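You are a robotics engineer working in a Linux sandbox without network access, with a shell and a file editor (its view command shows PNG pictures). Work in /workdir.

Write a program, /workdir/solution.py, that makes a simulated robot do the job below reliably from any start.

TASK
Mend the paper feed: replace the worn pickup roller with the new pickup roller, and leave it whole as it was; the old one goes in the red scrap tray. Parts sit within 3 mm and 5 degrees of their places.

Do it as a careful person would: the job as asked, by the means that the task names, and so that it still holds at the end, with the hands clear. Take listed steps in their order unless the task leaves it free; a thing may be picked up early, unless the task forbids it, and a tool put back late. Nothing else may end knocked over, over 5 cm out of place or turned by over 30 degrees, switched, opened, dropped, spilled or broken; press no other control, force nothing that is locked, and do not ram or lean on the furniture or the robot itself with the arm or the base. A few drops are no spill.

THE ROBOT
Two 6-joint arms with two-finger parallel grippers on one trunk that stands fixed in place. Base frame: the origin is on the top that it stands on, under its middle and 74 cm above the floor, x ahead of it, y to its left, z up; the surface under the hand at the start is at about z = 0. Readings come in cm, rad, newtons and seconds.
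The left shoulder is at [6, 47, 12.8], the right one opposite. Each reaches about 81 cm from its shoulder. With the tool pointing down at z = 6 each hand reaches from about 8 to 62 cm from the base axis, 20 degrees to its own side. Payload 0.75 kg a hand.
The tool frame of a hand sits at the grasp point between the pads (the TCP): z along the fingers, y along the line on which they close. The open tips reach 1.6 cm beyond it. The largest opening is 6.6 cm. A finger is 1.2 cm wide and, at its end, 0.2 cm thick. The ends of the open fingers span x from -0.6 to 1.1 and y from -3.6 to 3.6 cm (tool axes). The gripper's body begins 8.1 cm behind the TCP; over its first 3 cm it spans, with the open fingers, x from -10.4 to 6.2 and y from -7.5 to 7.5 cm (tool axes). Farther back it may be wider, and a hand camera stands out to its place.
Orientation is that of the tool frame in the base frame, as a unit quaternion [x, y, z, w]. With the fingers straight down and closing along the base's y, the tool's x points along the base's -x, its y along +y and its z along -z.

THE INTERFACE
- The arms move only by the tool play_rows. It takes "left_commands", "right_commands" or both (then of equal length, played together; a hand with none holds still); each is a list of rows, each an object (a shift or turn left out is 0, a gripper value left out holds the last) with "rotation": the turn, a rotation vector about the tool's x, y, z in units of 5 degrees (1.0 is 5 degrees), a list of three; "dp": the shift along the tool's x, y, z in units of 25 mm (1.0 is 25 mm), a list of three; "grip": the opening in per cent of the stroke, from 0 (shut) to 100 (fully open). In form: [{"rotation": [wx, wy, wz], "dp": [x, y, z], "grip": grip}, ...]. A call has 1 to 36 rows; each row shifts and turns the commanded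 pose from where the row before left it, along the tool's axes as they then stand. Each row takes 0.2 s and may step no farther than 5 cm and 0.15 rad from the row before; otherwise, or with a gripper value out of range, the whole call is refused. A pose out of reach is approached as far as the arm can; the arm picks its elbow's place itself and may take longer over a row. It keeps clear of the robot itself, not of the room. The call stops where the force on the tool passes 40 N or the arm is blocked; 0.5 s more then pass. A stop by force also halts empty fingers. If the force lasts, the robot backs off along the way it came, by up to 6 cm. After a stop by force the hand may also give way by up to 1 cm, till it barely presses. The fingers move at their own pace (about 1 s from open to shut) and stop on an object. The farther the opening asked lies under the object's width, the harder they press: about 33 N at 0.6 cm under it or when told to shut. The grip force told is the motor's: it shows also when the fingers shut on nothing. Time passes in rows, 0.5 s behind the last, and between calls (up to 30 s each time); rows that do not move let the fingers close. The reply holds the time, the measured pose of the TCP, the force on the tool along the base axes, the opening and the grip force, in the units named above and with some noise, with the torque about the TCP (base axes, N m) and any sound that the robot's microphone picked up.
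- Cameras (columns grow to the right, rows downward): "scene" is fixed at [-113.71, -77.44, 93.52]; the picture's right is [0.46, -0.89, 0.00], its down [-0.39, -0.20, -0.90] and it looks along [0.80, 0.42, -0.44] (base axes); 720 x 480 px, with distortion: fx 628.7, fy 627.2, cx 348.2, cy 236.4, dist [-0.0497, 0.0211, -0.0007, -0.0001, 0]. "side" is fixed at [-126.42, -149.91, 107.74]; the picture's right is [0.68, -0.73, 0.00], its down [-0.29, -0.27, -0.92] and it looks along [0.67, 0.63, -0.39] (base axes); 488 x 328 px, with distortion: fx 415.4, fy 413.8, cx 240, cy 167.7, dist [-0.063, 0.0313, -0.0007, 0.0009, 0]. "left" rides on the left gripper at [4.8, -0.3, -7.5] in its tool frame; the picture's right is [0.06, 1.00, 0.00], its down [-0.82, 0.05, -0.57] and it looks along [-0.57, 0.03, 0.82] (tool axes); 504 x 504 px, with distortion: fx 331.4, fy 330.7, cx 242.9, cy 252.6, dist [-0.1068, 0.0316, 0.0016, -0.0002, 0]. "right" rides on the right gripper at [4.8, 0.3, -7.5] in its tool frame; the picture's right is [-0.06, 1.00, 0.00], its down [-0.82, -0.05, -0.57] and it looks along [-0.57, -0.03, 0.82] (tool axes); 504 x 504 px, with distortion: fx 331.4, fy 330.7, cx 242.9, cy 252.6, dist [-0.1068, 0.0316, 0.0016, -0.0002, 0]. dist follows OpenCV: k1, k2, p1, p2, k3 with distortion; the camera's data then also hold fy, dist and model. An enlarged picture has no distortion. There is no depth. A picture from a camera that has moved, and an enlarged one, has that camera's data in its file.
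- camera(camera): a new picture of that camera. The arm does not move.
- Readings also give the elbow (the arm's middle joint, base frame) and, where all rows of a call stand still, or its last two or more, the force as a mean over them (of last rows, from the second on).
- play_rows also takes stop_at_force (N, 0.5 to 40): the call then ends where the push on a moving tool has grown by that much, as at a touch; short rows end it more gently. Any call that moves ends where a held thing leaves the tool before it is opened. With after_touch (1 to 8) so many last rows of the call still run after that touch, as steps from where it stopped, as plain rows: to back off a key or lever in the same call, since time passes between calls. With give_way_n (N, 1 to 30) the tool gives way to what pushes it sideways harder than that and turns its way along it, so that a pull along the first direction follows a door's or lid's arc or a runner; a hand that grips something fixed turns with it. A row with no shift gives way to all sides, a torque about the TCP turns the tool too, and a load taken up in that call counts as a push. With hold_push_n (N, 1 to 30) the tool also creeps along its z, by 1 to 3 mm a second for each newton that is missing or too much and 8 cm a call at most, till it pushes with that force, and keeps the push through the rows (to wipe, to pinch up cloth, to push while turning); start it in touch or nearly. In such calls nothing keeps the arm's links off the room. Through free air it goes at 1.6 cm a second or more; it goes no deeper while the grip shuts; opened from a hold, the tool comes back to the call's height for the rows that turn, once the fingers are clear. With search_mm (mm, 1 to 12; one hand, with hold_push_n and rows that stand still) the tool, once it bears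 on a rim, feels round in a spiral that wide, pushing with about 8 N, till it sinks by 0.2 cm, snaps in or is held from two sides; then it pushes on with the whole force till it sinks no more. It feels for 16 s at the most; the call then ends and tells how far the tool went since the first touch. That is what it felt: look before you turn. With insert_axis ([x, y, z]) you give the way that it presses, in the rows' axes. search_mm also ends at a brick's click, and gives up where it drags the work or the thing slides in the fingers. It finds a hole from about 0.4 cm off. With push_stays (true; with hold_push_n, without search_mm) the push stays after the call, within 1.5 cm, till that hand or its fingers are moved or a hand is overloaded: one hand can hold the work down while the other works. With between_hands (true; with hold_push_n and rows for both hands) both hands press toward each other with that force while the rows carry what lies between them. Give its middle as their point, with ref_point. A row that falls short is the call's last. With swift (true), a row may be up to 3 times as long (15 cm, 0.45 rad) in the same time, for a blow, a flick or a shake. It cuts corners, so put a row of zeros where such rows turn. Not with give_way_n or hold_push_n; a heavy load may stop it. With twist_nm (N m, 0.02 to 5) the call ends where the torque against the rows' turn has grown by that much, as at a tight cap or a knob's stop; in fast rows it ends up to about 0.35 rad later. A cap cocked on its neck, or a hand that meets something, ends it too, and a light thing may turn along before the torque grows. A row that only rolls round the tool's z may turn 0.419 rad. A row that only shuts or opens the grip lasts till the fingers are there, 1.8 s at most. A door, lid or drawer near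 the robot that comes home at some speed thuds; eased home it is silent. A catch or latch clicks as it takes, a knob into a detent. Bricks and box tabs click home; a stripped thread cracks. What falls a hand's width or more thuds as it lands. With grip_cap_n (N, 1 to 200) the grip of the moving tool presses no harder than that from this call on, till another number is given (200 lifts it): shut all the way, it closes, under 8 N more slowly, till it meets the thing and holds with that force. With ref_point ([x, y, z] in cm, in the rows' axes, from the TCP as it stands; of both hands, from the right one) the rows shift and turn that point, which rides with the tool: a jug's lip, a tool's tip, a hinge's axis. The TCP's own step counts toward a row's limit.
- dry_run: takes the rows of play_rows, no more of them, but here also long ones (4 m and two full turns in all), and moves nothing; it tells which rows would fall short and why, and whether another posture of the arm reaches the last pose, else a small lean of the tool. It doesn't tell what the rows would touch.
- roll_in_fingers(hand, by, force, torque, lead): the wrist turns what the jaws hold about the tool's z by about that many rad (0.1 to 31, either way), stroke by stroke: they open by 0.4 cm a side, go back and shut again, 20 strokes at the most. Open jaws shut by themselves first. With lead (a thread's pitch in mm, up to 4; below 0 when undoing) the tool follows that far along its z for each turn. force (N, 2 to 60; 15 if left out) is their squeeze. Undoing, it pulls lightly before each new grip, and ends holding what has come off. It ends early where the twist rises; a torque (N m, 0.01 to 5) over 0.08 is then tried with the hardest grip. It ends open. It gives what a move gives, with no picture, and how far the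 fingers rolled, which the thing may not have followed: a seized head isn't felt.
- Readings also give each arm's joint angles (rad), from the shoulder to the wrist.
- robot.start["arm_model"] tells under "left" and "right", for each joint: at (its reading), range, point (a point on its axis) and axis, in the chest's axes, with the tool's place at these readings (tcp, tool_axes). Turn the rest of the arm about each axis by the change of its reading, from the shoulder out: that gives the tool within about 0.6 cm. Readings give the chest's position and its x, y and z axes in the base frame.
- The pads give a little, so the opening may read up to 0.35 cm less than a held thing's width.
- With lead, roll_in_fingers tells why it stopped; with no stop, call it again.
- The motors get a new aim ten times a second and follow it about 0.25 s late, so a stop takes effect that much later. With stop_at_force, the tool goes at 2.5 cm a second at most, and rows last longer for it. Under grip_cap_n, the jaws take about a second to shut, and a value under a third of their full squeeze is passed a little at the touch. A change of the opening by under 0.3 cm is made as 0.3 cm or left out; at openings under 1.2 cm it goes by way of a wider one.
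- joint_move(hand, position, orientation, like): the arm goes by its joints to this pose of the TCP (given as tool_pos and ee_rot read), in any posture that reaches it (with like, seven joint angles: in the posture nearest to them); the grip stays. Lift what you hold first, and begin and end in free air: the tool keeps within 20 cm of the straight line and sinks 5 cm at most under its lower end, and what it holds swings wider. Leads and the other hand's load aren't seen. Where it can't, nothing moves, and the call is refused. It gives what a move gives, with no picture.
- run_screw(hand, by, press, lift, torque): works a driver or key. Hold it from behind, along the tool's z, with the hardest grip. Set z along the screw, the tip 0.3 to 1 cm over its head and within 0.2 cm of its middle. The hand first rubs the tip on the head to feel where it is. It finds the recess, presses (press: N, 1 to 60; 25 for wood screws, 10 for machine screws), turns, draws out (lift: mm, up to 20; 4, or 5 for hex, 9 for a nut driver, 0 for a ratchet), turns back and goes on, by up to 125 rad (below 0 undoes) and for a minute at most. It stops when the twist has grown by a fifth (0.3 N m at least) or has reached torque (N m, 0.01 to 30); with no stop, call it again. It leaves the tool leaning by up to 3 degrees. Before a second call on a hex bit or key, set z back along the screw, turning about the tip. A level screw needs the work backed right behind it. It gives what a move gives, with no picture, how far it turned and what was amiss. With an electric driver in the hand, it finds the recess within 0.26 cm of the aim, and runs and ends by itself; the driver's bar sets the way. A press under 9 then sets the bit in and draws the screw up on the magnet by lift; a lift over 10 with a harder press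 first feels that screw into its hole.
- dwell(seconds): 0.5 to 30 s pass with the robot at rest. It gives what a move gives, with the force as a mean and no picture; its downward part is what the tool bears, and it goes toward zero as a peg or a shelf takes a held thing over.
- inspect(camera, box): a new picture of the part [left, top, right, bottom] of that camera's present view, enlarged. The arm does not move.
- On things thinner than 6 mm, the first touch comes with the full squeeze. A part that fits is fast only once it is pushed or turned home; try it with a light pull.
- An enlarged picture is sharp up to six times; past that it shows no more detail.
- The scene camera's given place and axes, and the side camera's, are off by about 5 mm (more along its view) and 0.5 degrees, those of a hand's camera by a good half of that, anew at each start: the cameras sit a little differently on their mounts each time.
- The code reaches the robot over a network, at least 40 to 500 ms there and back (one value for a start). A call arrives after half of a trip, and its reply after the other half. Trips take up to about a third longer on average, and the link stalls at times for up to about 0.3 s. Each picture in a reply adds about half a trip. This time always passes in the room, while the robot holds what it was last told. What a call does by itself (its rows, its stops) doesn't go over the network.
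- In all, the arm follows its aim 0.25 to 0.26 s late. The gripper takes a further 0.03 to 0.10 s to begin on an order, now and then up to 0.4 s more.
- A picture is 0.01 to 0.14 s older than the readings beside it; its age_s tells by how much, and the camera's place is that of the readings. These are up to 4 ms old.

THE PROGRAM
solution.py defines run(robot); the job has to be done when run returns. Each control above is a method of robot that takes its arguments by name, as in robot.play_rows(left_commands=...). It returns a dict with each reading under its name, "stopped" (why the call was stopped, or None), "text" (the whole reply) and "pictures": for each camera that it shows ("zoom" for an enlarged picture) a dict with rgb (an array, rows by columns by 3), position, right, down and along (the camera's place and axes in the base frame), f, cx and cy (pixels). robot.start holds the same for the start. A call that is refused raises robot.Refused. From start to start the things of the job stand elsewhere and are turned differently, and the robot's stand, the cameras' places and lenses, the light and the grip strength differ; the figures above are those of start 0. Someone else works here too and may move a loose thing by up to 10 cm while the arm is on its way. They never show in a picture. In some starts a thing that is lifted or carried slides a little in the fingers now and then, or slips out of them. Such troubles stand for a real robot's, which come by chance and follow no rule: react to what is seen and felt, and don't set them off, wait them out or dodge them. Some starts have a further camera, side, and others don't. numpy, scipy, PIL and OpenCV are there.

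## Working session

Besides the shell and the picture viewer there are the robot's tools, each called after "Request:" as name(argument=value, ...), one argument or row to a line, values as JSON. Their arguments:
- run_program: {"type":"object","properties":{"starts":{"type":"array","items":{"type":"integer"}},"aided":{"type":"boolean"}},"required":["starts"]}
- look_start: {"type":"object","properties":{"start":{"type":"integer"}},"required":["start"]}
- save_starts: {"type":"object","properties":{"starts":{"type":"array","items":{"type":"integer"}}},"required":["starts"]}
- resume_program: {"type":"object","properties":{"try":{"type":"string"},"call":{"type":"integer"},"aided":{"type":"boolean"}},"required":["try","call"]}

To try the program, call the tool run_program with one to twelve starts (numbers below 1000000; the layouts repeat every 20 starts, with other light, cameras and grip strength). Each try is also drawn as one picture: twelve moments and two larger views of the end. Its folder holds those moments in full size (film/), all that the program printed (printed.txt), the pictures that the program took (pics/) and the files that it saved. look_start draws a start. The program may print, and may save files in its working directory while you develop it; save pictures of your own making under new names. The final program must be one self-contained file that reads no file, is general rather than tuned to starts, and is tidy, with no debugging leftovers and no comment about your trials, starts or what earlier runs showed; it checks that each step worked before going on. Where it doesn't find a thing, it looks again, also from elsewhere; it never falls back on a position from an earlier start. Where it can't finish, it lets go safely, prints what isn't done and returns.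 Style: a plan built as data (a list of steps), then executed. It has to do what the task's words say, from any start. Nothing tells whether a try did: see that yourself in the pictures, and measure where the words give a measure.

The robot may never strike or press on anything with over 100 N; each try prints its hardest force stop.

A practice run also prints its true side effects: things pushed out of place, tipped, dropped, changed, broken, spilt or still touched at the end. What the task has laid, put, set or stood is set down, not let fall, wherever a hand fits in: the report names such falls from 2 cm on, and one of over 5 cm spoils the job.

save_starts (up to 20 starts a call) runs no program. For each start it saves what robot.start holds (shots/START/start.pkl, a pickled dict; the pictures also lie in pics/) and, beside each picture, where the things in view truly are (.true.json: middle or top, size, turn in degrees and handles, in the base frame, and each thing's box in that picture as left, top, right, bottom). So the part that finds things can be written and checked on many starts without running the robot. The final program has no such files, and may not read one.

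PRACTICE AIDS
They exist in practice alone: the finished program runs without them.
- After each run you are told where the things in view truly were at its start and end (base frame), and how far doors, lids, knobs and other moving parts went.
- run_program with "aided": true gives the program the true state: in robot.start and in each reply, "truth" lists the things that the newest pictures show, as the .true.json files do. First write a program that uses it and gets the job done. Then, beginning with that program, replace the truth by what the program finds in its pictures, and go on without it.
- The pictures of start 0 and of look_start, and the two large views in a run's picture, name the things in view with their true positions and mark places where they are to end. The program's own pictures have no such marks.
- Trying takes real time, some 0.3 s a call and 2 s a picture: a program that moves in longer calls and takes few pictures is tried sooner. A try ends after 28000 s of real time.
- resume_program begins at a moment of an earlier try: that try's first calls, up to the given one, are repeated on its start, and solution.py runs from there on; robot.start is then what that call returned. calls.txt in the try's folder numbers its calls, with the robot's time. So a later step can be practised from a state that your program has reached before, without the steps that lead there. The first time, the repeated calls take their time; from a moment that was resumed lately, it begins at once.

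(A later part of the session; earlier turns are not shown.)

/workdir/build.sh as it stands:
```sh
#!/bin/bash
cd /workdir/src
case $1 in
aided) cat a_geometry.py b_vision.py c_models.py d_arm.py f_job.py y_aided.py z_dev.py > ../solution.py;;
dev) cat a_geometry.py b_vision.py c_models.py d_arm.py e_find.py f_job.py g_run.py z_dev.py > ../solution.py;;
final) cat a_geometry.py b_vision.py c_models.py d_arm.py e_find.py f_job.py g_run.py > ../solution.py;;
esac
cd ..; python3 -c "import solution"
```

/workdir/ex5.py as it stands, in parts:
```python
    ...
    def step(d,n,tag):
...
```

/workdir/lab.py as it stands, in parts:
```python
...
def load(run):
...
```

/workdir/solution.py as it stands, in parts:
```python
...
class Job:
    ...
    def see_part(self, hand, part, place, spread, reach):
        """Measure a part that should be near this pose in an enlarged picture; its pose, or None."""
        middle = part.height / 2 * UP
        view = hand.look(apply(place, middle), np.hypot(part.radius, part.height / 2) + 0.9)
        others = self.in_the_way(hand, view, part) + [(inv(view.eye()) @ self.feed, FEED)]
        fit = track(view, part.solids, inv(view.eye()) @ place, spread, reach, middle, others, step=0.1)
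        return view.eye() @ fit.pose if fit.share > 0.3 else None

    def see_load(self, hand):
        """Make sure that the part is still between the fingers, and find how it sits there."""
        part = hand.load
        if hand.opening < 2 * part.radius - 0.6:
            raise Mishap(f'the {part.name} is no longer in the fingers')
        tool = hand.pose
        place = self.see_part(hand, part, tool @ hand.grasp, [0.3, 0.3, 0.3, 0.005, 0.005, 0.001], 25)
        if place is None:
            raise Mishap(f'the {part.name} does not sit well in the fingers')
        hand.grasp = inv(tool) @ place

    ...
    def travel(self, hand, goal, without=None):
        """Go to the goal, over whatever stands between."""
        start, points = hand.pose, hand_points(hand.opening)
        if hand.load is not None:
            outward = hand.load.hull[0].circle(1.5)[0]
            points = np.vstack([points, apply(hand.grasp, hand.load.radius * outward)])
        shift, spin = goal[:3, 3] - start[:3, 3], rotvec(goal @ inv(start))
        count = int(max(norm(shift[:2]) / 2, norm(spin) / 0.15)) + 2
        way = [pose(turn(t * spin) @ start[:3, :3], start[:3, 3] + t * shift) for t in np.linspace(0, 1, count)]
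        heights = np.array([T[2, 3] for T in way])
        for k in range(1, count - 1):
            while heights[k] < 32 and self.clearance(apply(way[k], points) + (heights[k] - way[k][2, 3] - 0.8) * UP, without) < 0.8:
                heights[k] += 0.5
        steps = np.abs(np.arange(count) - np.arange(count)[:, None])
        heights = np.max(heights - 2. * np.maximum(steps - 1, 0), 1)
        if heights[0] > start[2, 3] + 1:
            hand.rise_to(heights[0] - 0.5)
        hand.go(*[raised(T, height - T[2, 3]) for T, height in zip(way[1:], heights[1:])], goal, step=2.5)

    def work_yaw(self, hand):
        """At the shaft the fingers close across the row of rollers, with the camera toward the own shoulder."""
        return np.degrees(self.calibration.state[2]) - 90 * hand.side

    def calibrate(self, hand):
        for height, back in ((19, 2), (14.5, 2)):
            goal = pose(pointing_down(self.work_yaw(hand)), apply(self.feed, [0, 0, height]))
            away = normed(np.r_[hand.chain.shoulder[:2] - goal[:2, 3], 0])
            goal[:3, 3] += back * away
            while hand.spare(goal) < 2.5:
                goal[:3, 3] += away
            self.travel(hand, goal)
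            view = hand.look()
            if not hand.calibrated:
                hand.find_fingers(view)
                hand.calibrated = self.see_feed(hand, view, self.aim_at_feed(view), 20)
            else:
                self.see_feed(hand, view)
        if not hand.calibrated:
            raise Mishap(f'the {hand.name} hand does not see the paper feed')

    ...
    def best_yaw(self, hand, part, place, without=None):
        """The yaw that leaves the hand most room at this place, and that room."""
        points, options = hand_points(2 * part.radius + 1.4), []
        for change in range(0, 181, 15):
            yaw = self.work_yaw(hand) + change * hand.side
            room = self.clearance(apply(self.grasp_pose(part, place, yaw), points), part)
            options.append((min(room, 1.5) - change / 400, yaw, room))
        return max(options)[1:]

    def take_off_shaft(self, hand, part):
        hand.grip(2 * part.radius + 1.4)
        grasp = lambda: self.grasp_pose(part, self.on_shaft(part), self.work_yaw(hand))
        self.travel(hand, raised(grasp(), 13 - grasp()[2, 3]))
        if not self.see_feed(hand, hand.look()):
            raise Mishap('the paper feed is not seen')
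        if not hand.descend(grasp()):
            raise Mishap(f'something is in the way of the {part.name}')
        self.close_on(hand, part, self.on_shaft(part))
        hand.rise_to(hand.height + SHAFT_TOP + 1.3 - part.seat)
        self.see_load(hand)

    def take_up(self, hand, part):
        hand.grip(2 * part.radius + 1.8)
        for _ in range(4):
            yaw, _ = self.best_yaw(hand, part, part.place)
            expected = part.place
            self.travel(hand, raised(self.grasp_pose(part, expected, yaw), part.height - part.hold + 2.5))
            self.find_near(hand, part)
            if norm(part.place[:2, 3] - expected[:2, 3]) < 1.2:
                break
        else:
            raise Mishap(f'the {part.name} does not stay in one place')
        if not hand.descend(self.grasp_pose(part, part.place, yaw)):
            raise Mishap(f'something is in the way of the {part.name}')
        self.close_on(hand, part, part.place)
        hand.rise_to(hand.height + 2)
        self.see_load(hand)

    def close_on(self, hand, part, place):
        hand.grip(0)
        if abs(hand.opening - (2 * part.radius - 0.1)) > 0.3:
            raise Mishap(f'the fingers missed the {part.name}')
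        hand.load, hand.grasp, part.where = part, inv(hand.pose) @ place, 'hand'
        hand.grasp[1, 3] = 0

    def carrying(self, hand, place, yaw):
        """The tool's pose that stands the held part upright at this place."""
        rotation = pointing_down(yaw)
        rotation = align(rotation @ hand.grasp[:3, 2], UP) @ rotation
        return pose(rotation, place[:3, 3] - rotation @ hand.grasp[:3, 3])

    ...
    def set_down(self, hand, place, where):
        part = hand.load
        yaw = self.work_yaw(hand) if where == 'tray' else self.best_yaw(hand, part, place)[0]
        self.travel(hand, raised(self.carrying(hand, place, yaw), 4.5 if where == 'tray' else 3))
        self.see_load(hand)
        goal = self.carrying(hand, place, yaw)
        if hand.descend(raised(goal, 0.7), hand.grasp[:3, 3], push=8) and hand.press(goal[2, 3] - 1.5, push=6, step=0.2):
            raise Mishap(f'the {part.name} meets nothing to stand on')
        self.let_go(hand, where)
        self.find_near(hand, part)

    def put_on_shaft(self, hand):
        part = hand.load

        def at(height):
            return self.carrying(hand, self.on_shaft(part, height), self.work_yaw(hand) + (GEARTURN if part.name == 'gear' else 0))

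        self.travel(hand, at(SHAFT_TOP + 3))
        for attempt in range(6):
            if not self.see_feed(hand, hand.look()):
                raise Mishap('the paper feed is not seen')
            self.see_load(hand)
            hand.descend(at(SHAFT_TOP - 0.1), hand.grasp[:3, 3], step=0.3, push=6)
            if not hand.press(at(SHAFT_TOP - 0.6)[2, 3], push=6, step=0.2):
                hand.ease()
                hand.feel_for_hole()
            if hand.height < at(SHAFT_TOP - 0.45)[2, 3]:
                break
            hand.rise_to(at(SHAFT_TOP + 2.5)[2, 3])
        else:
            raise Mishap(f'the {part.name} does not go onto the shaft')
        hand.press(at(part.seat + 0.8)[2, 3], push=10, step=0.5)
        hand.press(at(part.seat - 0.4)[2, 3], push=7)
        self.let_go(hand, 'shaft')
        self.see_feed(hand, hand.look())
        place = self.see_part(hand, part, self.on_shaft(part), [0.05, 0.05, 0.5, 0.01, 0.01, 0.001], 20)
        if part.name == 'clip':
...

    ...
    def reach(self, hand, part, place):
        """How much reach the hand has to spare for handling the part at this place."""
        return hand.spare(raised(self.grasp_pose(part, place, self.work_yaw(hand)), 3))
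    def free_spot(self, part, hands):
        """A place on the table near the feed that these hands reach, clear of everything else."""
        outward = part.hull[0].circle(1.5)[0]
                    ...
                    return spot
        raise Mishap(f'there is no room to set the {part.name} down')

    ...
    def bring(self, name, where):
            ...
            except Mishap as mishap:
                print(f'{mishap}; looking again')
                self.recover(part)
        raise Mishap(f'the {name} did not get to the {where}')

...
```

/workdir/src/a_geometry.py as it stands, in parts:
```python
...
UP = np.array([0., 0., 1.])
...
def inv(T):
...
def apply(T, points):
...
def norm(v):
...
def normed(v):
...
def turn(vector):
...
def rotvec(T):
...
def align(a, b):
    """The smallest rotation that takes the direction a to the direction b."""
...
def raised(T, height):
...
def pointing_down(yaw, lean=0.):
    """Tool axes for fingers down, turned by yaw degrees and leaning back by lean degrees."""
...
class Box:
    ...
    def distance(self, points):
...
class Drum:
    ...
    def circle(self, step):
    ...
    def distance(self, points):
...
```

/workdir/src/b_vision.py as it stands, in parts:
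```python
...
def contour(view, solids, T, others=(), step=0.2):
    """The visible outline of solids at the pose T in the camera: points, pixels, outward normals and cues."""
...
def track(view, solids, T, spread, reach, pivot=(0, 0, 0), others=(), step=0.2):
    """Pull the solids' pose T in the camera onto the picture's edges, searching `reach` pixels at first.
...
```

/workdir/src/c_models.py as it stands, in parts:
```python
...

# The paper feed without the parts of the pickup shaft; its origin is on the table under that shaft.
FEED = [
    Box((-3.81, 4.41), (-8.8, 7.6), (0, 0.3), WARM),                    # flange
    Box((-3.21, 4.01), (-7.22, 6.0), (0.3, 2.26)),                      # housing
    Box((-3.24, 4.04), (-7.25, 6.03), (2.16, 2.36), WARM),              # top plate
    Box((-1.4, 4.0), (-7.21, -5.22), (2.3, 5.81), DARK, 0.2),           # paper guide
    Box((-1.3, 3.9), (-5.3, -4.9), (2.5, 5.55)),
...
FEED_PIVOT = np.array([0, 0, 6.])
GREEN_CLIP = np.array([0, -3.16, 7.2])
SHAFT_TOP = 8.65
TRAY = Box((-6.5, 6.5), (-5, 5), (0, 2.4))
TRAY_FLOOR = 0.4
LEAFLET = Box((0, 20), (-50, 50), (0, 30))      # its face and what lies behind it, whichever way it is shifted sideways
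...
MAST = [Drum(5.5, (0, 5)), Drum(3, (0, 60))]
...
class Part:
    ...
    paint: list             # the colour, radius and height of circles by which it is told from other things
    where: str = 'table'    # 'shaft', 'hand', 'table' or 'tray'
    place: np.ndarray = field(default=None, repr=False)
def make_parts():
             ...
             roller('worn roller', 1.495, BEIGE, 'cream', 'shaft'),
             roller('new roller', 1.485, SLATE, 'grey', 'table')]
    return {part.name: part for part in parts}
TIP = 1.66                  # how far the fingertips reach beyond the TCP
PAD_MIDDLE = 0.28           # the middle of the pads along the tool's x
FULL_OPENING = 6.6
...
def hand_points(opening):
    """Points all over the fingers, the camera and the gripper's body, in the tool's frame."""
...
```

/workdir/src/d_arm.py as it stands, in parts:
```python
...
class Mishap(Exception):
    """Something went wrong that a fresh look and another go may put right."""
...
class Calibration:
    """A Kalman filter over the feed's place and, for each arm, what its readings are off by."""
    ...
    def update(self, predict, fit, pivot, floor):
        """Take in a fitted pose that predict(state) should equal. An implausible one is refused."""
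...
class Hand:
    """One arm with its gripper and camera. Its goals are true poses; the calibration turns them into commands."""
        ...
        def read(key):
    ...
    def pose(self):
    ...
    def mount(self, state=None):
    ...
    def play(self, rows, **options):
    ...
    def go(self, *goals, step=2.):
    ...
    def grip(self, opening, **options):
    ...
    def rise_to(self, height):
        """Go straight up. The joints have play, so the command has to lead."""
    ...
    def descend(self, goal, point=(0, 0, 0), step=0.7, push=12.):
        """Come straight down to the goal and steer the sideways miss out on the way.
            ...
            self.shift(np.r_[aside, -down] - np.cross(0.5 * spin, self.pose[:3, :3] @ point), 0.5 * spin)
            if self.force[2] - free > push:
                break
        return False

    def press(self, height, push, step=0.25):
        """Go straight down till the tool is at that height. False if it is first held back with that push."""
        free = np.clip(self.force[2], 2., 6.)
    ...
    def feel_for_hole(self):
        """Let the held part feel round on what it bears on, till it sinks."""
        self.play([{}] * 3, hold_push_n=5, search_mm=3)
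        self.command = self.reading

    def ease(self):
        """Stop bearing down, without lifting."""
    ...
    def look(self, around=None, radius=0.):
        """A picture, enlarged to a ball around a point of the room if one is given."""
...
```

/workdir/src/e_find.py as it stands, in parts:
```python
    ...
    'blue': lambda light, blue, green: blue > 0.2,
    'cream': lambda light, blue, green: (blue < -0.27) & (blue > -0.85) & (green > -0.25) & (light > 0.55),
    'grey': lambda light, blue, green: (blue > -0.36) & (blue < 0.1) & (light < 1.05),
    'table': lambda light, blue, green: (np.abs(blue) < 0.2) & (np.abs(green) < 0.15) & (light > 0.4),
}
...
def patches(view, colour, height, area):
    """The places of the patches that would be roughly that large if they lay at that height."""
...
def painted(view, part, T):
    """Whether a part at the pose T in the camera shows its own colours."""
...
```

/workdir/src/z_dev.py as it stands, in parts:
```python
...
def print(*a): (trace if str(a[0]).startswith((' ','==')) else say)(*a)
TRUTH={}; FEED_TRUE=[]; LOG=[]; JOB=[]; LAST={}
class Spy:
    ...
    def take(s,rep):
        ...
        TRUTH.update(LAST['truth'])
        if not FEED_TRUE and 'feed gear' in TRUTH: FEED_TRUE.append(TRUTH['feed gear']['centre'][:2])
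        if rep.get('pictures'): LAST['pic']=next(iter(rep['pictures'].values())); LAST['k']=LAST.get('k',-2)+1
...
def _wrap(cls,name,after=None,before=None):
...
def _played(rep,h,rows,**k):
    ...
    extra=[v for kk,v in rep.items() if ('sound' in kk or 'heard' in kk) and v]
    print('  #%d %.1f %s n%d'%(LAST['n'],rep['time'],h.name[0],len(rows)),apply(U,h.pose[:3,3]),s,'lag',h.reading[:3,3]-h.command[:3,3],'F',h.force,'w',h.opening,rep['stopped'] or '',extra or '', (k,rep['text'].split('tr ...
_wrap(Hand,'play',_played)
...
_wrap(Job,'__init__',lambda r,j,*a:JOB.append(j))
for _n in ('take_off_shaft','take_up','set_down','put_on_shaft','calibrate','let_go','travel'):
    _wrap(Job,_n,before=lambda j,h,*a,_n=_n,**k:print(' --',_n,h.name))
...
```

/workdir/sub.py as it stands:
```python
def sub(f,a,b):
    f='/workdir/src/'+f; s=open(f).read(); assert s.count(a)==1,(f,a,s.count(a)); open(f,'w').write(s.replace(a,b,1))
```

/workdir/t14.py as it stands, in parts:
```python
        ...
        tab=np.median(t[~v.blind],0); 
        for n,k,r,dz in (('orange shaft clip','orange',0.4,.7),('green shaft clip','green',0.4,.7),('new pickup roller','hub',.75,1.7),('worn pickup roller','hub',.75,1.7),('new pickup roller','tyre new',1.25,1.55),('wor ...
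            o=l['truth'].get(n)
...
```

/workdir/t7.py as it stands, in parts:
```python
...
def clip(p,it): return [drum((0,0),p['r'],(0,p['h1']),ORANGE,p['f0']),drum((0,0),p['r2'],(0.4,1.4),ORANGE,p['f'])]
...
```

View /workdir/v/m1.png

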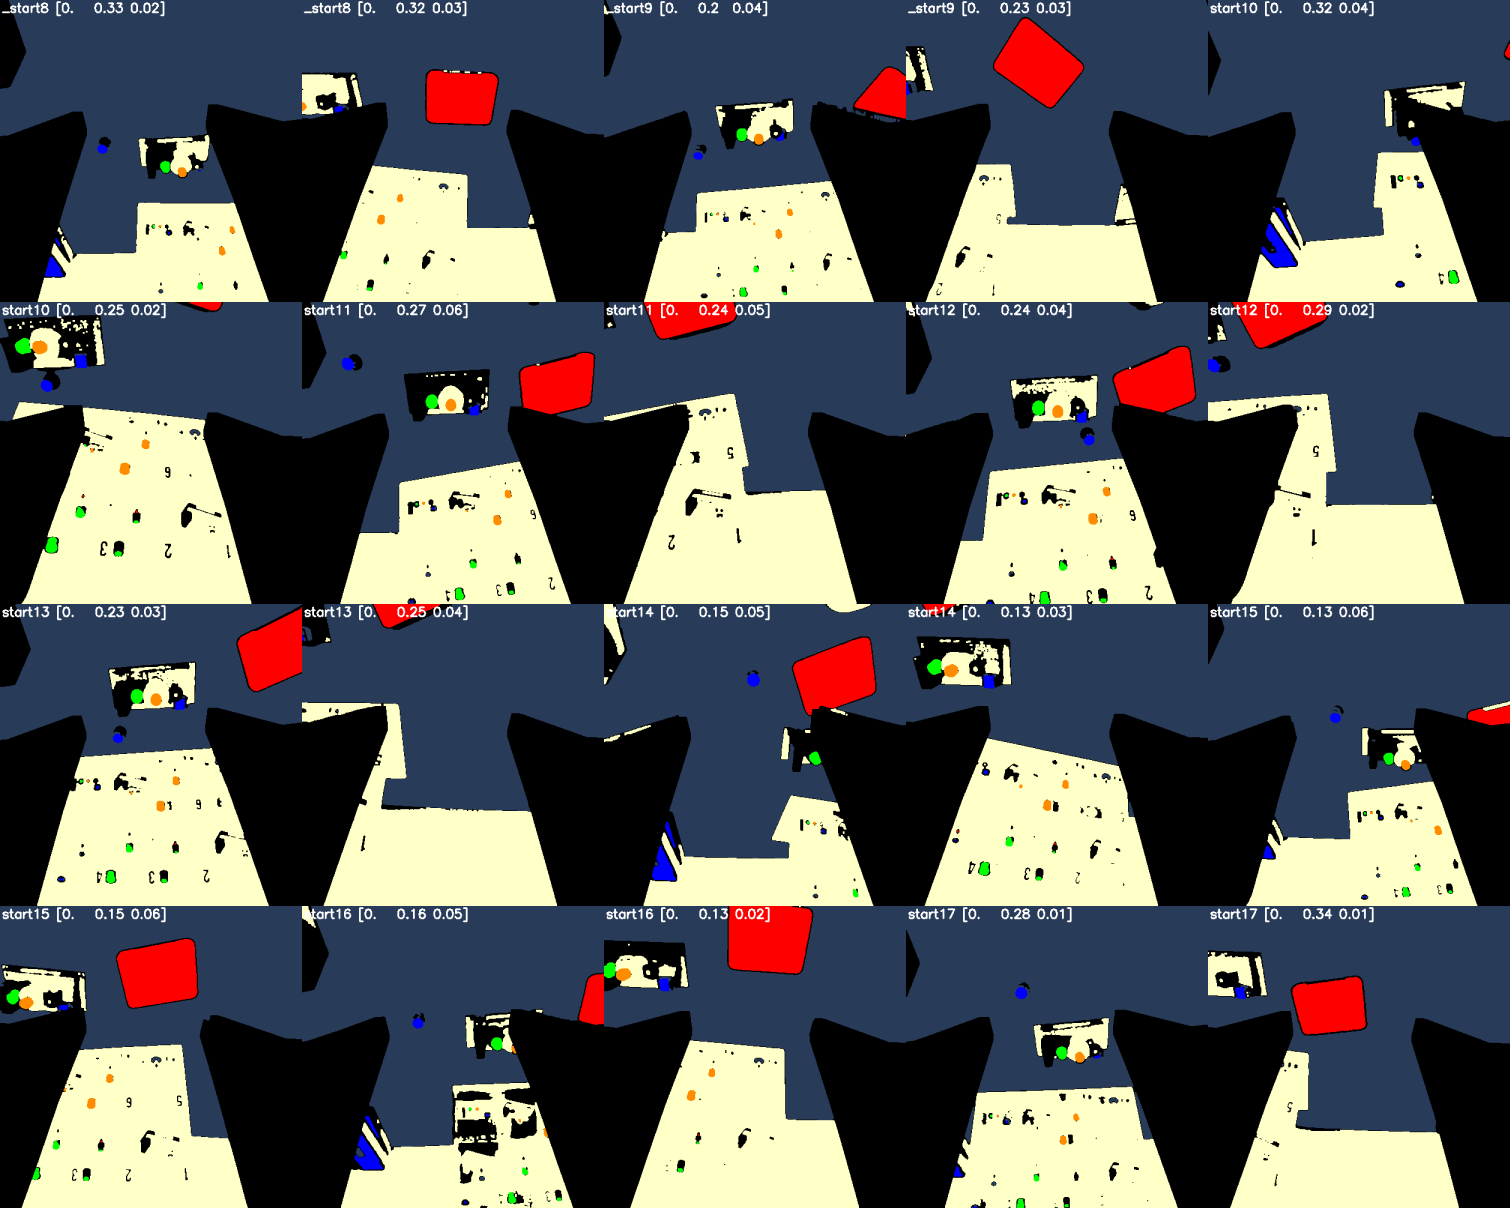

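```bash
cd /workdir && python3 - <<'E'
from sub import sub
sub('e_find.py',"(blue < -0.27) & (blue > -0.85) & (green > -0.25) & (light > 0.55),","(blue < -0.27) & (blue > -0.85) & (green > -0.25) & (light > 0.55) | (light > 1.75),")
sub('e_find.py',"(np.abs(green) < 0.15) & (light > 0.4),","(np.abs(green) < 0.15) & (np.abs(light - 1) < 0.6),")
E
cat > src/f_job.py <<'E'
# ---------------------------------------------------------------- the bench

LOOKOUT_HEIGHT = 31
LOOKOUTS = [(13, 14, 0), (26, 14, 0), (17, -2, 0), (19, 30, 0), (33, 28, 0), (34, 10, 0), (14, 24, -90), (30, 30, -90)]


class Bench:
    """What stands where, and the looking and travelling that it takes to know that."""

    def __init__(self, robot):
        self.robot, self.calibration, self.parts = robot, Calibration(), make_parts()
        self.hands = [Hand(robot, self.calibration, name) for name in ('right', 'left')]
        self.busy = None
        self.feed_found = False
        self.tray, self.leaflet, self.leaflet_evidence = None, None, 0

    # what stands where

    @property
    def feed(self):
        return self.calibration.feed()

    def on_shaft(self, part, height=None):
        return raised(self.feed, part.seat if height is None else height)

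    def in_tray(self, point):
        return self.tray is not None and np.all(np.abs(apply(inv(self.tray), point)[:2]) < TRAY.high[:2] - 0.5)

    def standing(self, without=None):
        """The feed and the parts outside the hands, as poses with solids."""
        things = [(self.feed, FEED)] if self.feed_found else []
        for part in self.parts.values():
            place = self.on_shaft(part) if part.where == 'shaft' else part.place
            if self.feed_found and part is not without and part.where in ('shaft', 'table', 'tray'):
                things.append((place, part.hull))
        return things

    def clearance(self, points, without=None):
        things = self.standing(without) + [(np.eye(4), MAST), (self.tray, [TRAY]), (self.leaflet, [LEAFLET])]
        return min(solid.distance(apply(inv(place), points)).min()
                   for place, solids in things if place is not None for solid in solids)

    def in_the_way(self, hand, view, without=None):
        """What may hide something in this view, with its poses in the camera."""
        others = [(inv(view.eye()) @ place, solids) for place, solids in self.standing(without) if solids is not without]
        if hand.load is not None and hand.load is not without:
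            others.append((inv(hand.mount()) @ hand.grasp, hand.load.hull))
        return others

    # getting about

    def use(self, hand):
        for other in self.hands:
            if other is not hand:
                self.rest(other)
        self.busy = hand
        if self.feed_found and not hand.calibrated:
            self.calibrate(hand)

    def rest(self, hand):
        goal = pose(pointing_down(0), [25, 35 * hand.side, 26])
        if norm(hand.pose[:3, 3] - goal[:3, 3]) > 5:
            self.travel(hand, goal)

    def travel(self, hand, goal):
        """Go to the goal, over whatever stands between."""
        start, points = hand.pose, hand_points(hand.opening)
        if hand.load is not None:
            outward = hand.load.hull[0].circle(1.5)[0]
            points = np.vstack([points, apply(hand.grasp, hand.load.radius * outward)])
        shift, spin = goal[:3, 3] - start[:3, 3], rotvec(goal @ inv(start))
        count = int(max(norm(shift[:2]) / 2, norm(spin) / 0.15)) + 2
        way = [pose(turn(t * spin) @ start[:3, :3], start[:3, 3] + t * shift) for t in np.linspace(0, 1, count)]
        heights = np.array([T[2, 3] for T in way])
        for k in range(1, count - 1):
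            while heights[k] < 32 and self.clearance(apply(way[k], points) + (heights[k] - way[k][2, 3] - 0.8) * UP) < 0.8:
                heights[k] += 0.5
        steps = np.abs(np.arange(count) - np.arange(count)[:, None])
        heights = np.max(heights - 2. * np.maximum(steps - 1, 0), 1)
        if heights[0] > start[2, 3] + 1:
            hand.rise_to(heights[0] - 0.5)
        hand.go(*[raised(T, height - T[2, 3]) for T, height in zip(way[1:], heights[1:])], goal, step=2.5)

    def work_yaw(self, hand):
        """At the shaft the fingers close across the row of rollers, with the camera toward the own shoulder."""
        return np.degrees(self.calibration.state[2]) - 90 * hand.side

    def within_reach(self, hand, goal):
        """The goal, drawn toward the shoulder as far as the arm needs."""
        goal, toward = goal.copy(), normed(np.r_[hand.chain.shoulder[:2] - goal[:2, 3], 0])
        for _ in range(30):
            if hand.spare(goal) < 2.5:
                goal[:3, 3] += toward
        return goal

    # looking

    def calibrate(self, hand):
        """Look at the feed from near by, to learn what this arm's readings are off by."""
        for height in (19, 14.5):
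            goal = pose(pointing_down(self.work_yaw(hand)), apply(self.feed, [0, 2 * hand.side, height]))
            self.travel(hand, self.within_reach(hand, goal))
            hand.calibrated |= self.spot_feed(hand, hand.look())
        if not hand.calibrated:
            raise Mishap(f'the {hand.name} hand does not see the paper feed')

    def fit_feed(self, hand, view, guess, reach):
        return track(view, FEED, inv(view.eye()) @ guess, [1, 1, 1, 0.1, 0.1, 0.1], reach, FEED_PIVOT,
                     self.in_the_way(hand, view, FEED))

    def learn_from(self, view, fit):
        return fit.share > 0.7 and self.calibration.update(lambda state: inv(view.eye(state)) @ self.calibration.feed(state),
                                                           fit, FEED_PIVOT, [0.01, 0.01, 0.02, 0.0015, 0.0015, 0.001])

    def see_feed(self, hand):
        """Measure afresh how the hand stands to the feed."""
        view = hand.look()
        if not (self.learn_from(view, self.fit_feed(hand, view, self.feed, 10)) or self.spot_feed(hand, view)):
            raise Mishap('the paper feed is not seen')

    def spot_feed(self, hand, view):
        """Find the feed by its green clip; at first also by the orange one beside it."""
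        fits = []
        for green in patches(view, 'green', GREEN_CLIP[2], 3.5):
            if self.feed_found:
                yaws = [self.calibration.state[2]] if norm(green - apply(self.feed, GREEN_CLIP)) < 7 else []
            else:
                ways = [orange - green for orange in patches(view, 'orange', 8.6, 2.8)]
                yaws = [np.arctan2(-x, y) for x, y, _ in ways if abs(np.hypot(x, y) - norm(GREEN_CLIP[:2])) < 1]
            reach = np.clip(0.9 * view.focal[0] / norm(green - view.eye()[:3, 3]), 6, 20)
            for yaw in yaws:
                for change in (0, -0.15, 0.15):
                    guess = pose(turn((yaw + change) * UP), green - turn((yaw + change) * UP) @ GREEN_CLIP)
                    fits.append(self.fit_feed(hand, view, guess, reach))
        fit = max(fits, key=lambda fit: fit.share, default=None)
        if fit is None or contour(view, FEED, fit.pose)[0].shape[0] < 200:
            return False
        if not self.feed_found:
            place = view.eye() @ fit.pose
            self.calibration.state[:3] = *apply(place, FEED_PIVOT)[:2], rotvec(place)[2]
        if not self.learn_from(view, fit):
            return False
        self.feed_found = True
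        return True

    def spot_leaflet(self, hand, view):
        if self.spot_feed(hand, view):
            self.leaflet, evidence = find_leaflet(view, self.feed)
            return evidence > 50

    def spot_tray(self, hand, view, enough=0.6):
        place, share = find_tray(view, self.tray, self.in_the_way(hand, view))
        if share > enough:
            self.tray = place
        return share > enough

    def see_part(self, hand, part, place, spread, reach):
        """Measure a part that should be near this pose in an enlarged picture; its pose, or None."""
        middle = part.height / 2 * UP
        view = hand.look(apply(place, middle), np.hypot(part.radius, part.height / 2) + 0.9)
        fit = track(view, part.solids, inv(view.eye()) @ place, spread, reach, middle, self.in_the_way(hand, view, part), 0.1)
        return view.eye() @ fit.pose if fit.share > 0.5 and painted(view, part, fit.pose) else None

    def spot_part(self, hand, view, part):
        """Find a loose part in a whole picture, and make sure of it in an enlarged one."""
        colour, height, area = part.patch
        points = [point for point in patches(view, colour, height, area)
                  if 0 < point[0] < 55 and abs(point[1]) < 50
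                  and (self.leaflet is None or LEAFLET.distance(apply(inv(self.leaflet), [point]))[0] > 0)
                  and all(solid.distance(apply(inv(place), [point]))[0] > 0.3
                          for place, solids in self.standing(part) for solid in solids)]
        for point in sorted(points, key=lambda point: norm(point - (self.feed if part.place is None else part.place)[:3, 3]))[:4]:
            guess = pose(position=point - height * UP)
            reach = np.clip(0.7 * view.focal[0] / norm(point - view.eye()[:3, 3]), 5, 20)
            fit = track(view, part.solids, inv(view.eye()) @ guess, [1, 1, 0.3, 0.005, 0.005, 0.001], reach,
                        part.height / 2 * UP, self.in_the_way(hand, view, part), 0.1)
            place = self.see_part(hand, part, view.eye() @ fit.pose, [0.5, 0.5, 0.4, 0.005, 0.005, 0.001], 20) if fit.share > 0.35 else None
            if place is not None:
                part.place = pose(position=place[:3, 3])
                part.where = 'tray' if self.in_tray(place[:3, 3]) else 'table'
                return True
        return False

    def search(self, what, spot, near):
        """Look from one place after the other, the likeliest first, till spot(hand, view) has found its thing."""
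        stations = [(hand, pose(pointing_down(yaw * hand.side), [x, y * hand.side, LOOKOUT_HEIGHT]))
                    for hand in self.hands for x, y, yaw in LOOKOUTS]
        stations = [(hand, goal) for hand, goal in stations if hand.spare(goal) > 1.5]
        while stations:
            costs = [norm(apply(goal, [-9, 0, 0])[:2] - near[:2]) + 12 * (hand is not self.busy) for hand, goal in stations]
            hand, goal = stations.pop(int(np.argmin(costs)))
            self.use(hand)
            if hand.load is None and hand.opening < FULL_OPENING - 0.5:
                hand.grip(FULL_OPENING)
            if norm(hand.pose[:3, 3] - goal[:3, 3]) > 3:
                self.travel(hand, goal)
            if spot(hand, hand.look()):
                return
        raise Mishap(f'the {what} is nowhere to be seen')

    def find_feed(self):
        self.search('paper feed', self.spot_feed, np.array([24., -1.]))

    def find_leaflet(self):
        self.search('leaflet', self.spot_leaflet, self.feed[:2, 3])

    def find_tray(self):
        self.search('scrap tray', self.spot_tray, (self.feed if self.tray is None else self.tray)[:2, 3])

    def find_part(self, name):
        part = self.parts[name]
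        self.search(name, lambda hand, view: self.spot_part(hand, view, part),
                    (self.feed if part.place is None else part.place)[:2, 3])


# ---------------------------------------------------------------- the job

class Job(Bench):
    """The handling of the parts."""

    def see_load(self, hand):
        """Make sure that the part is still between the fingers, and find how it sits there."""
        part = hand.load
        if hand.opening < 2 * part.radius - 0.6:
            raise Mishap(f'the {part.name} is no longer in the fingers')
        tool = hand.pose
        place = self.see_part(hand, part, tool @ hand.grasp, [0.3, 0.3, 0.3, 0.005, 0.005, 0.001], 25)
        if place is None:
            raise Mishap(f'the {part.name} does not sit well in the fingers')
        hand.grasp = inv(tool) @ place

    def see_near(self, hand, part):
        """Find the part under the hand; how far it is from where it was thought to be."""
        expected = part.place
        if not any(self.spot_part(hand, hand.look(), part) for _ in range(2)):
            part.where = 'lost'
            raise Mishap(f'the {part.name} is not where it was')
        return norm(part.place[:2, 3] - expected[:2, 3])

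    def see_seated(self, hand, part):
        """How far the part sits above its place on the shaft."""
        self.see_feed(hand)
        place = self.see_part(hand, part, self.on_shaft(part), [0.05, 0.05, 0.5, 0.005, 0.005, 0.001], 20)
        if place is None or norm((place - self.feed)[:2, 3]) > 0.3:
            part.where = 'lost'
            raise Mishap(f'the {part.name} is not seen on the shaft')
        return place[2, 3] - part.seat

    # taking

    def grasp_pose(self, part, place, yaw):
        rotation = pointing_down(yaw)
        return pose(rotation, place[:3, 3] + (part.hold + TIP) * UP - PAD_MIDDLE * rotation[:, 0])

    def best_yaw(self, hand, part, place):
        """The yaw that leaves the hand most room at this place, and that room."""
        points, options = hand_points(2 * part.radius + 1.4), []
        for change in range(0, 181, 15):
            yaw = self.work_yaw(hand) + change * hand.side
            room = self.clearance(apply(self.grasp_pose(part, place, yaw), points), part)
            options.append((min(room, 1.5) - change / 400, yaw, room))
        return max(options)[1:]

    def take_off_shaft(self, hand, part):
        def grasp():
            return self.grasp_pose(part, self.on_shaft(part), self.work_yaw(hand))

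        hand.grip(2 * part.radius + 1.4)
        self.travel(hand, raised(grasp(), 13 - grasp()[2, 3]))
        self.see_feed(hand)
        if not hand.descend(grasp()):
            raise Mishap(f'something is in the way of the {part.name}')
        self.close_on(hand, part, self.on_shaft(part))
        hand.rise_to(hand.height + SHAFT_TOP + 1.3 - part.seat)
        self.see_load(hand)

    def take_up(self, hand, part):
        hand.grip(2 * part.radius + 1.8)
        over = part.height - part.hold
        for _ in range(5):
            yaw, _ = self.best_yaw(hand, part, part.place)
            self.travel(hand, raised(self.grasp_pose(part, part.place, yaw), over + 3))
            if self.see_near(hand, part) < 1.2:
                hand.descend(raised(self.grasp_pose(part, part.place, yaw), over + 0.8))
                if self.see_near(hand, part) < 0.5:
                    break
                hand.rise_to(hand.height + 2)
            print(f'the {part.name} has been moved; following it')
        else:
            raise Mishap(f'the {part.name} does not stay in one place')
        if not hand.descend(self.grasp_pose(part, part.place, yaw)):
            raise Mishap(f'something is in the way of the {part.name}')
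        self.close_on(hand, part, part.place)
        hand.rise_to(hand.height + 2)
        self.see_load(hand)

    def close_on(self, hand, part, place):
        hand.grip(0)
        if abs(hand.opening - (2 * part.radius - 0.1)) > 0.3:
            raise Mishap(f'the fingers missed the {part.name}')
        hand.load, hand.grasp, part.where = part, inv(hand.pose) @ place, 'hand'
        hand.grasp[1, 3] = 0

    # setting down

    def carrying(self, hand, place, yaw):
        """The tool's pose that stands the held part upright at this place."""
        rotation = pointing_down(yaw)
        rotation = align(rotation @ hand.grasp[:3, 2], UP) @ rotation
        return pose(rotation, place[:3, 3] - rotation @ hand.grasp[:3, 3])

    def let_go(self, hand, where):
        part = hand.load
        part.place, part.where = pose(position=(hand.pose @ hand.grasp)[:3, 3]), where
        hand.ease()
        hand.grip(2 * part.radius + 1.3)
        hand.load = None
        top = SHAFT_TOP if where == 'shaft' else 0
        hand.rise_to(max(top, part.place[2, 3] + part.height) + TIP + 2)

    def set_down(self, hand, place, yaw, where):
        part = hand.load
        self.see_load(hand)
        goal = self.carrying(hand, place, yaw)
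        if hand.descend(raised(goal, 0.7), hand.grasp[:3, 3], push=8) and hand.press(goal[2, 3] - 1.5, push=6, step=0.2):
            raise Mishap(f'the {part.name} meets nothing to stand on')
        self.let_go(hand, where)
        self.see_near(hand, part)

    def put_on_table(self, hand, takers):
        place = self.free_spot(hand.load, [hand, *takers])
        yaw, _ = self.best_yaw(hand, hand.load, place)
        self.travel(hand, raised(self.carrying(hand, place, yaw), 3))
        self.set_down(hand, place, yaw, 'table')

    def put_in_tray(self, hand):
        yaw = self.work_yaw(hand)
        for height in (11, 5, 5, 5, 5):
            expected = self.tray
            self.travel(hand, self.within_reach(hand, raised(self.carrying(hand, expected, yaw), height)))
            if not self.spot_tray(hand, hand.look(), 0.15):
                self.tray = None
                raise Mishap('the scrap tray is not where it was')
            if height < 6 and norm((self.tray - expected)[:2, 3]) < 1.3:
                return self.set_down(hand, raised(self.tray, TRAY_FLOOR), yaw, 'tray')
        raise Mishap('the scrap tray does not stay in one place')

    def put_on_shaft(self, hand):
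        part = hand.load

        def at(height):
            return self.carrying(hand, self.on_shaft(part, height), self.work_yaw(hand))

        def level(height):
            return at(height)[2, 3]

        self.travel(hand, at(SHAFT_TOP + 3))
        for _ in range(5):
            self.see_feed(hand)
            self.see_load(hand)
            hand.descend(at(SHAFT_TOP - 0.1), hand.grasp[:3, 3], step=0.3, push=6)
            if not hand.press(level(SHAFT_TOP - 0.45), push=6, step=0.2):
                hand.feel_for_hole()
            if hand.height < level(SHAFT_TOP - 0.45):
                break
            hand.rise_to(level(SHAFT_TOP + 2.5))
        else:
            raise Mishap(f'the {part.name} does not go onto the shaft')
        if not hand.press(level(part.seat + 0.8), push=9, step=0.5):
            hand.feel_for_hole()
            hand.press(level(part.seat + 0.8), push=9, step=0.5)
        hand.press(level(part.seat - 0.4), push=7)
        self.let_go(hand, 'shaft')
        self.see_seated(hand, part)

    def snap_on(self, name):
        """Press the clip home with the shut fingertips."""
        part, hand = self.parts[name], self.busy
        for push in (24, 30):
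            hand.grip(0)
            rotation = pointing_down(self.work_yaw(hand))
            top = pose(rotation, self.on_shaft(part, part.seat + part.height + TIP)[:3, 3] - 0.35 * rotation[:, 0])
            hand.rise_to(top[2, 3] + 3)
            hand.descend(raised(top, 0.4), step=0.4)
            hand.press(top[2, 3] - 0.6, push=push, step=0.15, until='snap')
            hand.ease()
            hand.rise_to(top[2, 3] + 2)
            hand.grip(3)
            proud = self.see_seated(hand, part)
            if proud < 0.15 and 'snap' in hand.heard:
                return
        if proud > 0.04:
            raise Mishap(f'the {name} does not snap home')

    # whole moves

    def reach(self, hand, part, place):
        """How much reach the hand has to spare for handling the part at this place."""
        return hand.spare(raised(self.grasp_pose(part, place, self.work_yaw(hand)), 3))

    def able_hands(self, part, where):
        """The hands that can handle the part there, the one with the most reach to spare first."""
        place = {'shaft': self.on_shaft(part, SHAFT_TOP - 1.5), 'tray': self.tray, 'table': part.place}[where]
        spare = {hand: self.reach(hand, part, place) for hand in self.hands}
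        hands = sorted(self.hands, key=spare.get, reverse=True)
        return [hand for hand in hands if hand is hands[0] or spare[hand] > 2.5]

    def free_spot(self, part, hands):
        """A place on the table near the feed that these hands reach, clear of everything else."""
        outward = part.hull[0].circle(1.5)[0]
        spots = [pose(position=[x, y, 0]) for x in np.arange(11, 42, 2.) for y in np.arange(-34, 35, 2.)]
        spots.sort(key=lambda spot: norm(spot[:3, 3] - apply(self.feed, [-6, 0, 0])))
        for room in (4.5, 3, 1.5):
            for spot in spots:
                if (self.clearance(apply(spot, part.radius * outward + UP), part) > room
                        and all(self.reach(hand, part, spot) > 3.5 and self.best_yaw(hand, part, spot)[1] > 1.2 for hand in hands)):
                    return spot
        raise Mishap(f'there is no room to set the {part.name} down')

    def move(self, part, where):
        """Bring the part one leg nearer to its destination; where no hand reaches both ends, by way of the table."""
        givers = self.able_hands(part, 'shaft' if where == 'table' else where)
        if part.where != 'hand':
            takers = self.able_hands(part, 'shaft' if part.where == 'shaft' else 'table')
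            hand = next((hand for hand in givers if hand in takers), takers[0])
            self.use(hand)
            (self.take_off_shaft if part.where == 'shaft' else self.take_up)(hand, part)
        hand = next(hand for hand in self.hands if hand.load is part)
        self.use(hand)
        if where == 'table' or hand not in givers:
            self.put_on_table(hand, givers[:1])
        elif where == 'tray':
            self.put_in_tray(hand)
        else:
            self.put_on_shaft(hand)

    def recover(self, part):
        """Get the hands free and find out afresh where the part is."""
        for hand in self.hands:
            if hand.load is not None:
                hand.rise_to(max(hand.height, 14))
                try:
                    self.see_load(hand)
                    continue
                except Mishap:
                    part.place, part.where, hand.load = pose(position=hand.pose[:3, 3]), 'lost', None
            if hand.height < 13:
                hand.grip(min(hand.opening + 1.5, 2 * part.radius + 1.8))
                hand.rise_to(14)
        if self.tray is None:
            self.find_tray()
        if part.where in ('lost', 'table'):
            self.find_part(part.name)

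    def bring(self, name, where):
        part = self.parts[name]
        for _ in range(8):
            try:
                if part.where == where:
                    return
                self.move(part, where)
            except Mishap as mishap:
                print(f'{mishap}; looking again')
                self.recover(part)
        raise Mishap(f'the {name} did not get to the {where}')

    def withdraw(self):
        for hand in self.hands:
            self.rest(hand)


E
cat > src/g_run.py <<'E'
PLAN = [
    ('find the paper feed', Job.find_feed),
    ('find the leaflet, to keep clear of it', Job.find_leaflet),
    ('find the new roller', Job.find_part, 'new roller'),
    ('find the scrap tray', Job.find_tray),
    ('take the clip off', Job.bring, 'clip', 'table'),
    ('take the gear off', Job.bring, 'gear', 'table'),
    ('put the worn roller in the scrap tray', Job.bring, 'worn roller', 'tray'),
    ('fit the new roller', Job.bring, 'new roller', 'shaft'),
    ('put the gear back', Job.bring, 'gear', 'shaft'),
    ('put the clip back', Job.bring, 'clip', 'shaft'),
    ('press the clip home', Job.snap_on, 'clip'),
    ('take the hands away', Job.withdraw),
]


def run(robot):
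    job = Job(robot)
    for k, (title, action, *arguments) in enumerate(PLAN):
        print('=======', title)
        try:
            action(job, *arguments)
        except (Mishap, robot.Refused) as trouble:
            print(f'Giving up: {trouble}. Not done: ' + '; '.join(step[0] for step in PLAN[k:]) + '.')
            return
    print('The paper feed is mended.')
E
python3 - <<'E'
from sub import sub
sub('c_models.py',"SLATE, 'grey', 'table')","SLATE, 'grey', 'lost')")
sub('c_models.py',"where: str = 'table'    # 'shaft', 'hand', 'table' or 'tray'","where: str              # 'shaft', 'hand', 'table', 'tray' or 'lost'")
sub('d_arm.py','''    def press(self, height, push, step=0.25):
        """Go straight down till the tool is at that height. False if it is first held back with that push."""''','''    def press(self, height, push, step=0.25, until=None):
        """Go straight down till the tool is at that height. False if that push or that sound comes first."""''')
sub('d_arm.py','''            if self.force[2] - free > push:
                break
        return self.height < height''','''            if self.force[2] - free > push or until and until in self.heard:
                break
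        return self.height < height''')
sub('d_arm.py','''        self.play([{}] * 3''','''        self.ease()
        self.play([{}] * 3''')
sub('d_arm.py','''        self.play([{}] * 3, hold_push_n=5, search_mm=3)
        self.command = self.reading
''','''        self.play([{}] * 3, hold_push_n=5, search_mm=3)
''')
s=open('src/z_dev.py').read()
s=s.replace("if not FEED_TRUE and 'feed gear' in TRUTH: FEED_TRUE.append(TRUTH['feed gear']['centre'][:2])","if not FEED_TRUE and 'brake roller' in TRUTH: FEED_TRUE.append(np.round(np.array(TRUTH['brake roller']['centre'][:2])+[0,3.2],1))")
s=s.replace("('take_off_shaft','take_up','set_down','put_on_shaft','calibrate','let_go','travel')","('take_off_shaft','take_up','set_down','put_on_shaft','put_in_tray','calibrate','let_go','travel')")
s=s.replace("(k,rep['text'].split('truth')[0][-300:],list(rep)) if 'search_mm' in k else '')","k or '')")
s=s.replace("NAMES={","""_wrap(globals(),'find_tray',lambda r,v,*a:print('     tray',r[0][:2,3]-(JOB[0].feed[:2,3]-FEED_TRUE[0] if FEED_TRUE else 0),np.degrees(rotvec(r[0])[2]).round(),'share %.2f'%r[1],'true',[TRUTH.get('scrap tray',{}).get(k) for k in ('centre','yaw')]))
_wrap(globals(),'find_leaflet',lambda r,v,*a:print('     leaflet',r[0] is not None and (r[0][:2,3],np.degrees(np.arctan2(-r[0][0,1],r[0][1,1])).round()),r[1],'true',[TRUTH.get('leaflet',{}).get(k) for k in ('centre','yaw')]))
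_wrap(globals(),'painted',lambda r,v,p,*a:r or print('     not painted as',p.name))
NAMES={""")
open('src/z_dev.py','w').write(s)
E
./build.sh dev
```

```text
(no output)
```

Request:
run_program(
  starts=[20,32],
  aided=true,
)

```text
start 20: the program ran to its end; ended at 397 s after 327 calls; force stops 0; side effects: none; picture: runs/014_start20/film.png
truly, at the start (base frame, cm): brake roller middle [29.0, -12.6, 4.4], turned -90.0 degrees; new pickup roller middle [13.5, -7.1, 1.7], turned 142.0 degrees; feed gear middle [29.0, -9.4, 6.9], turned -90.0 degrees; green shaft clip middle [29.0, -12.6, 6.9], turned -90.0 degrees; orange shaft clip middle [29.0, -9.4, 8.5], turned -90.0 degrees; worn pickup roller middle [29.0, -9.4, 4.4], turned -90.0 degrees; red scrap tray top [28.7, 12.8, 0.4], turned -77.0 degrees; scrap tray middle [28.7, 12.8, 1.2], turned -77.0 degrees; leaflet middle [55.6, -19.0, 13.3], turned -98.0 degrees
truly, at the end (base frame, cm): brake roller middle [29.0, -12.6, 4.4], turned -90.0 degrees; new pickup roller middle [29.0, -9.4, 4.4], turned 142.0 degrees; feed gear middle [29.0, -9.4, 6.9], turned -91.0 degrees; green shaft clip middle [29.0, -12.6, 6.9], turned -90.0 degrees; orange shaft clip middle [29.0, -9.4, 8.5], turned -99.0 degrees; worn pickup roller middle [28.6, 13.7, 2.1], turned 90.0 degrees; red scrap tray top [28.7, 12.9, 0.4], turned -77.0 degrees; scrap tray middle [28.7, 12.9, 1.2], turned -77.0 degrees; leaflet middle [55.6, -19.0, 13.3], turned -98.0 degrees
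#327 The paper feed is mended.
#327 cpu 20.101634775999997

start 32: the program ran to its end; ended at 313 s after 267 calls; force stops 0; side effects: none; picture: runs/014_start32/film.png
truly, at the start (base frame, cm): brake roller middle [19.0, -17.6, 4.4], turned -90.0 degrees; new pickup roller middle [27.0, -8.6, 1.7], turned -77.0 degrees; feed gear middle [19.0, -14.4, 6.9], turned -90.0 degrees; green shaft clip middle [19.0, -17.6, 6.9], turned -90.0 degrees; orange shaft clip middle [19.0, -14.4, 8.5], turned -90.0 degrees; worn pickup roller middle [19.0, -14.4, 4.4], turned -90.0 degrees; red scrap tray top [17.6, 3.3, 0.4], turned -68.0 degrees; box of gel pens middle [53.0, 41.0, 1.3], turned -82.0 degrees; ream of copy paper middle [50.8, -67.3, 7.5], turned 2.0 degrees; leaflet middle [43.8, -9.6, 13.3], turned -85.0 degrees; ream of copy paper middle [51.0, -67.0, 2.5], turned -2.0 degrees
truly, at the end (base frame, cm): brake roller middle [19.0, -17.6, 4.4], turned -90.0 degrees; new pickup roller middle [19.0, -14.4, 4.4], turned 12.0 degrees; feed gear middle [19.0, -14.4, 6.9], turned -93.0 degrees; green shaft clip middle [19.0, -17.6, 6.9], turned -90.0 degrees; orange shaft clip middle [19.0, -14.4, 8.5], turned -93.0 degrees; worn pickup roller middle [17.8, 3.1, 2.1], turned -93.0 degrees; red scrap tray top [17.6, 3.3, 0.4], turned -68.0 degrees; leaflet middle [43.8, -9.6, 13.3], turned -85.0 degrees; box of gel pens middle [53.0, 41.0, 1.3], turned -82.0 degrees; scrap tray middle [17.6, 3.3, 1.2], turned -68.0 degrees; ream of copy paper middle [50.8, -67.3, 7.5], turned 2.0 degrees
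#267 The paper feed is mended.
#267 cpu 14.131825367
```

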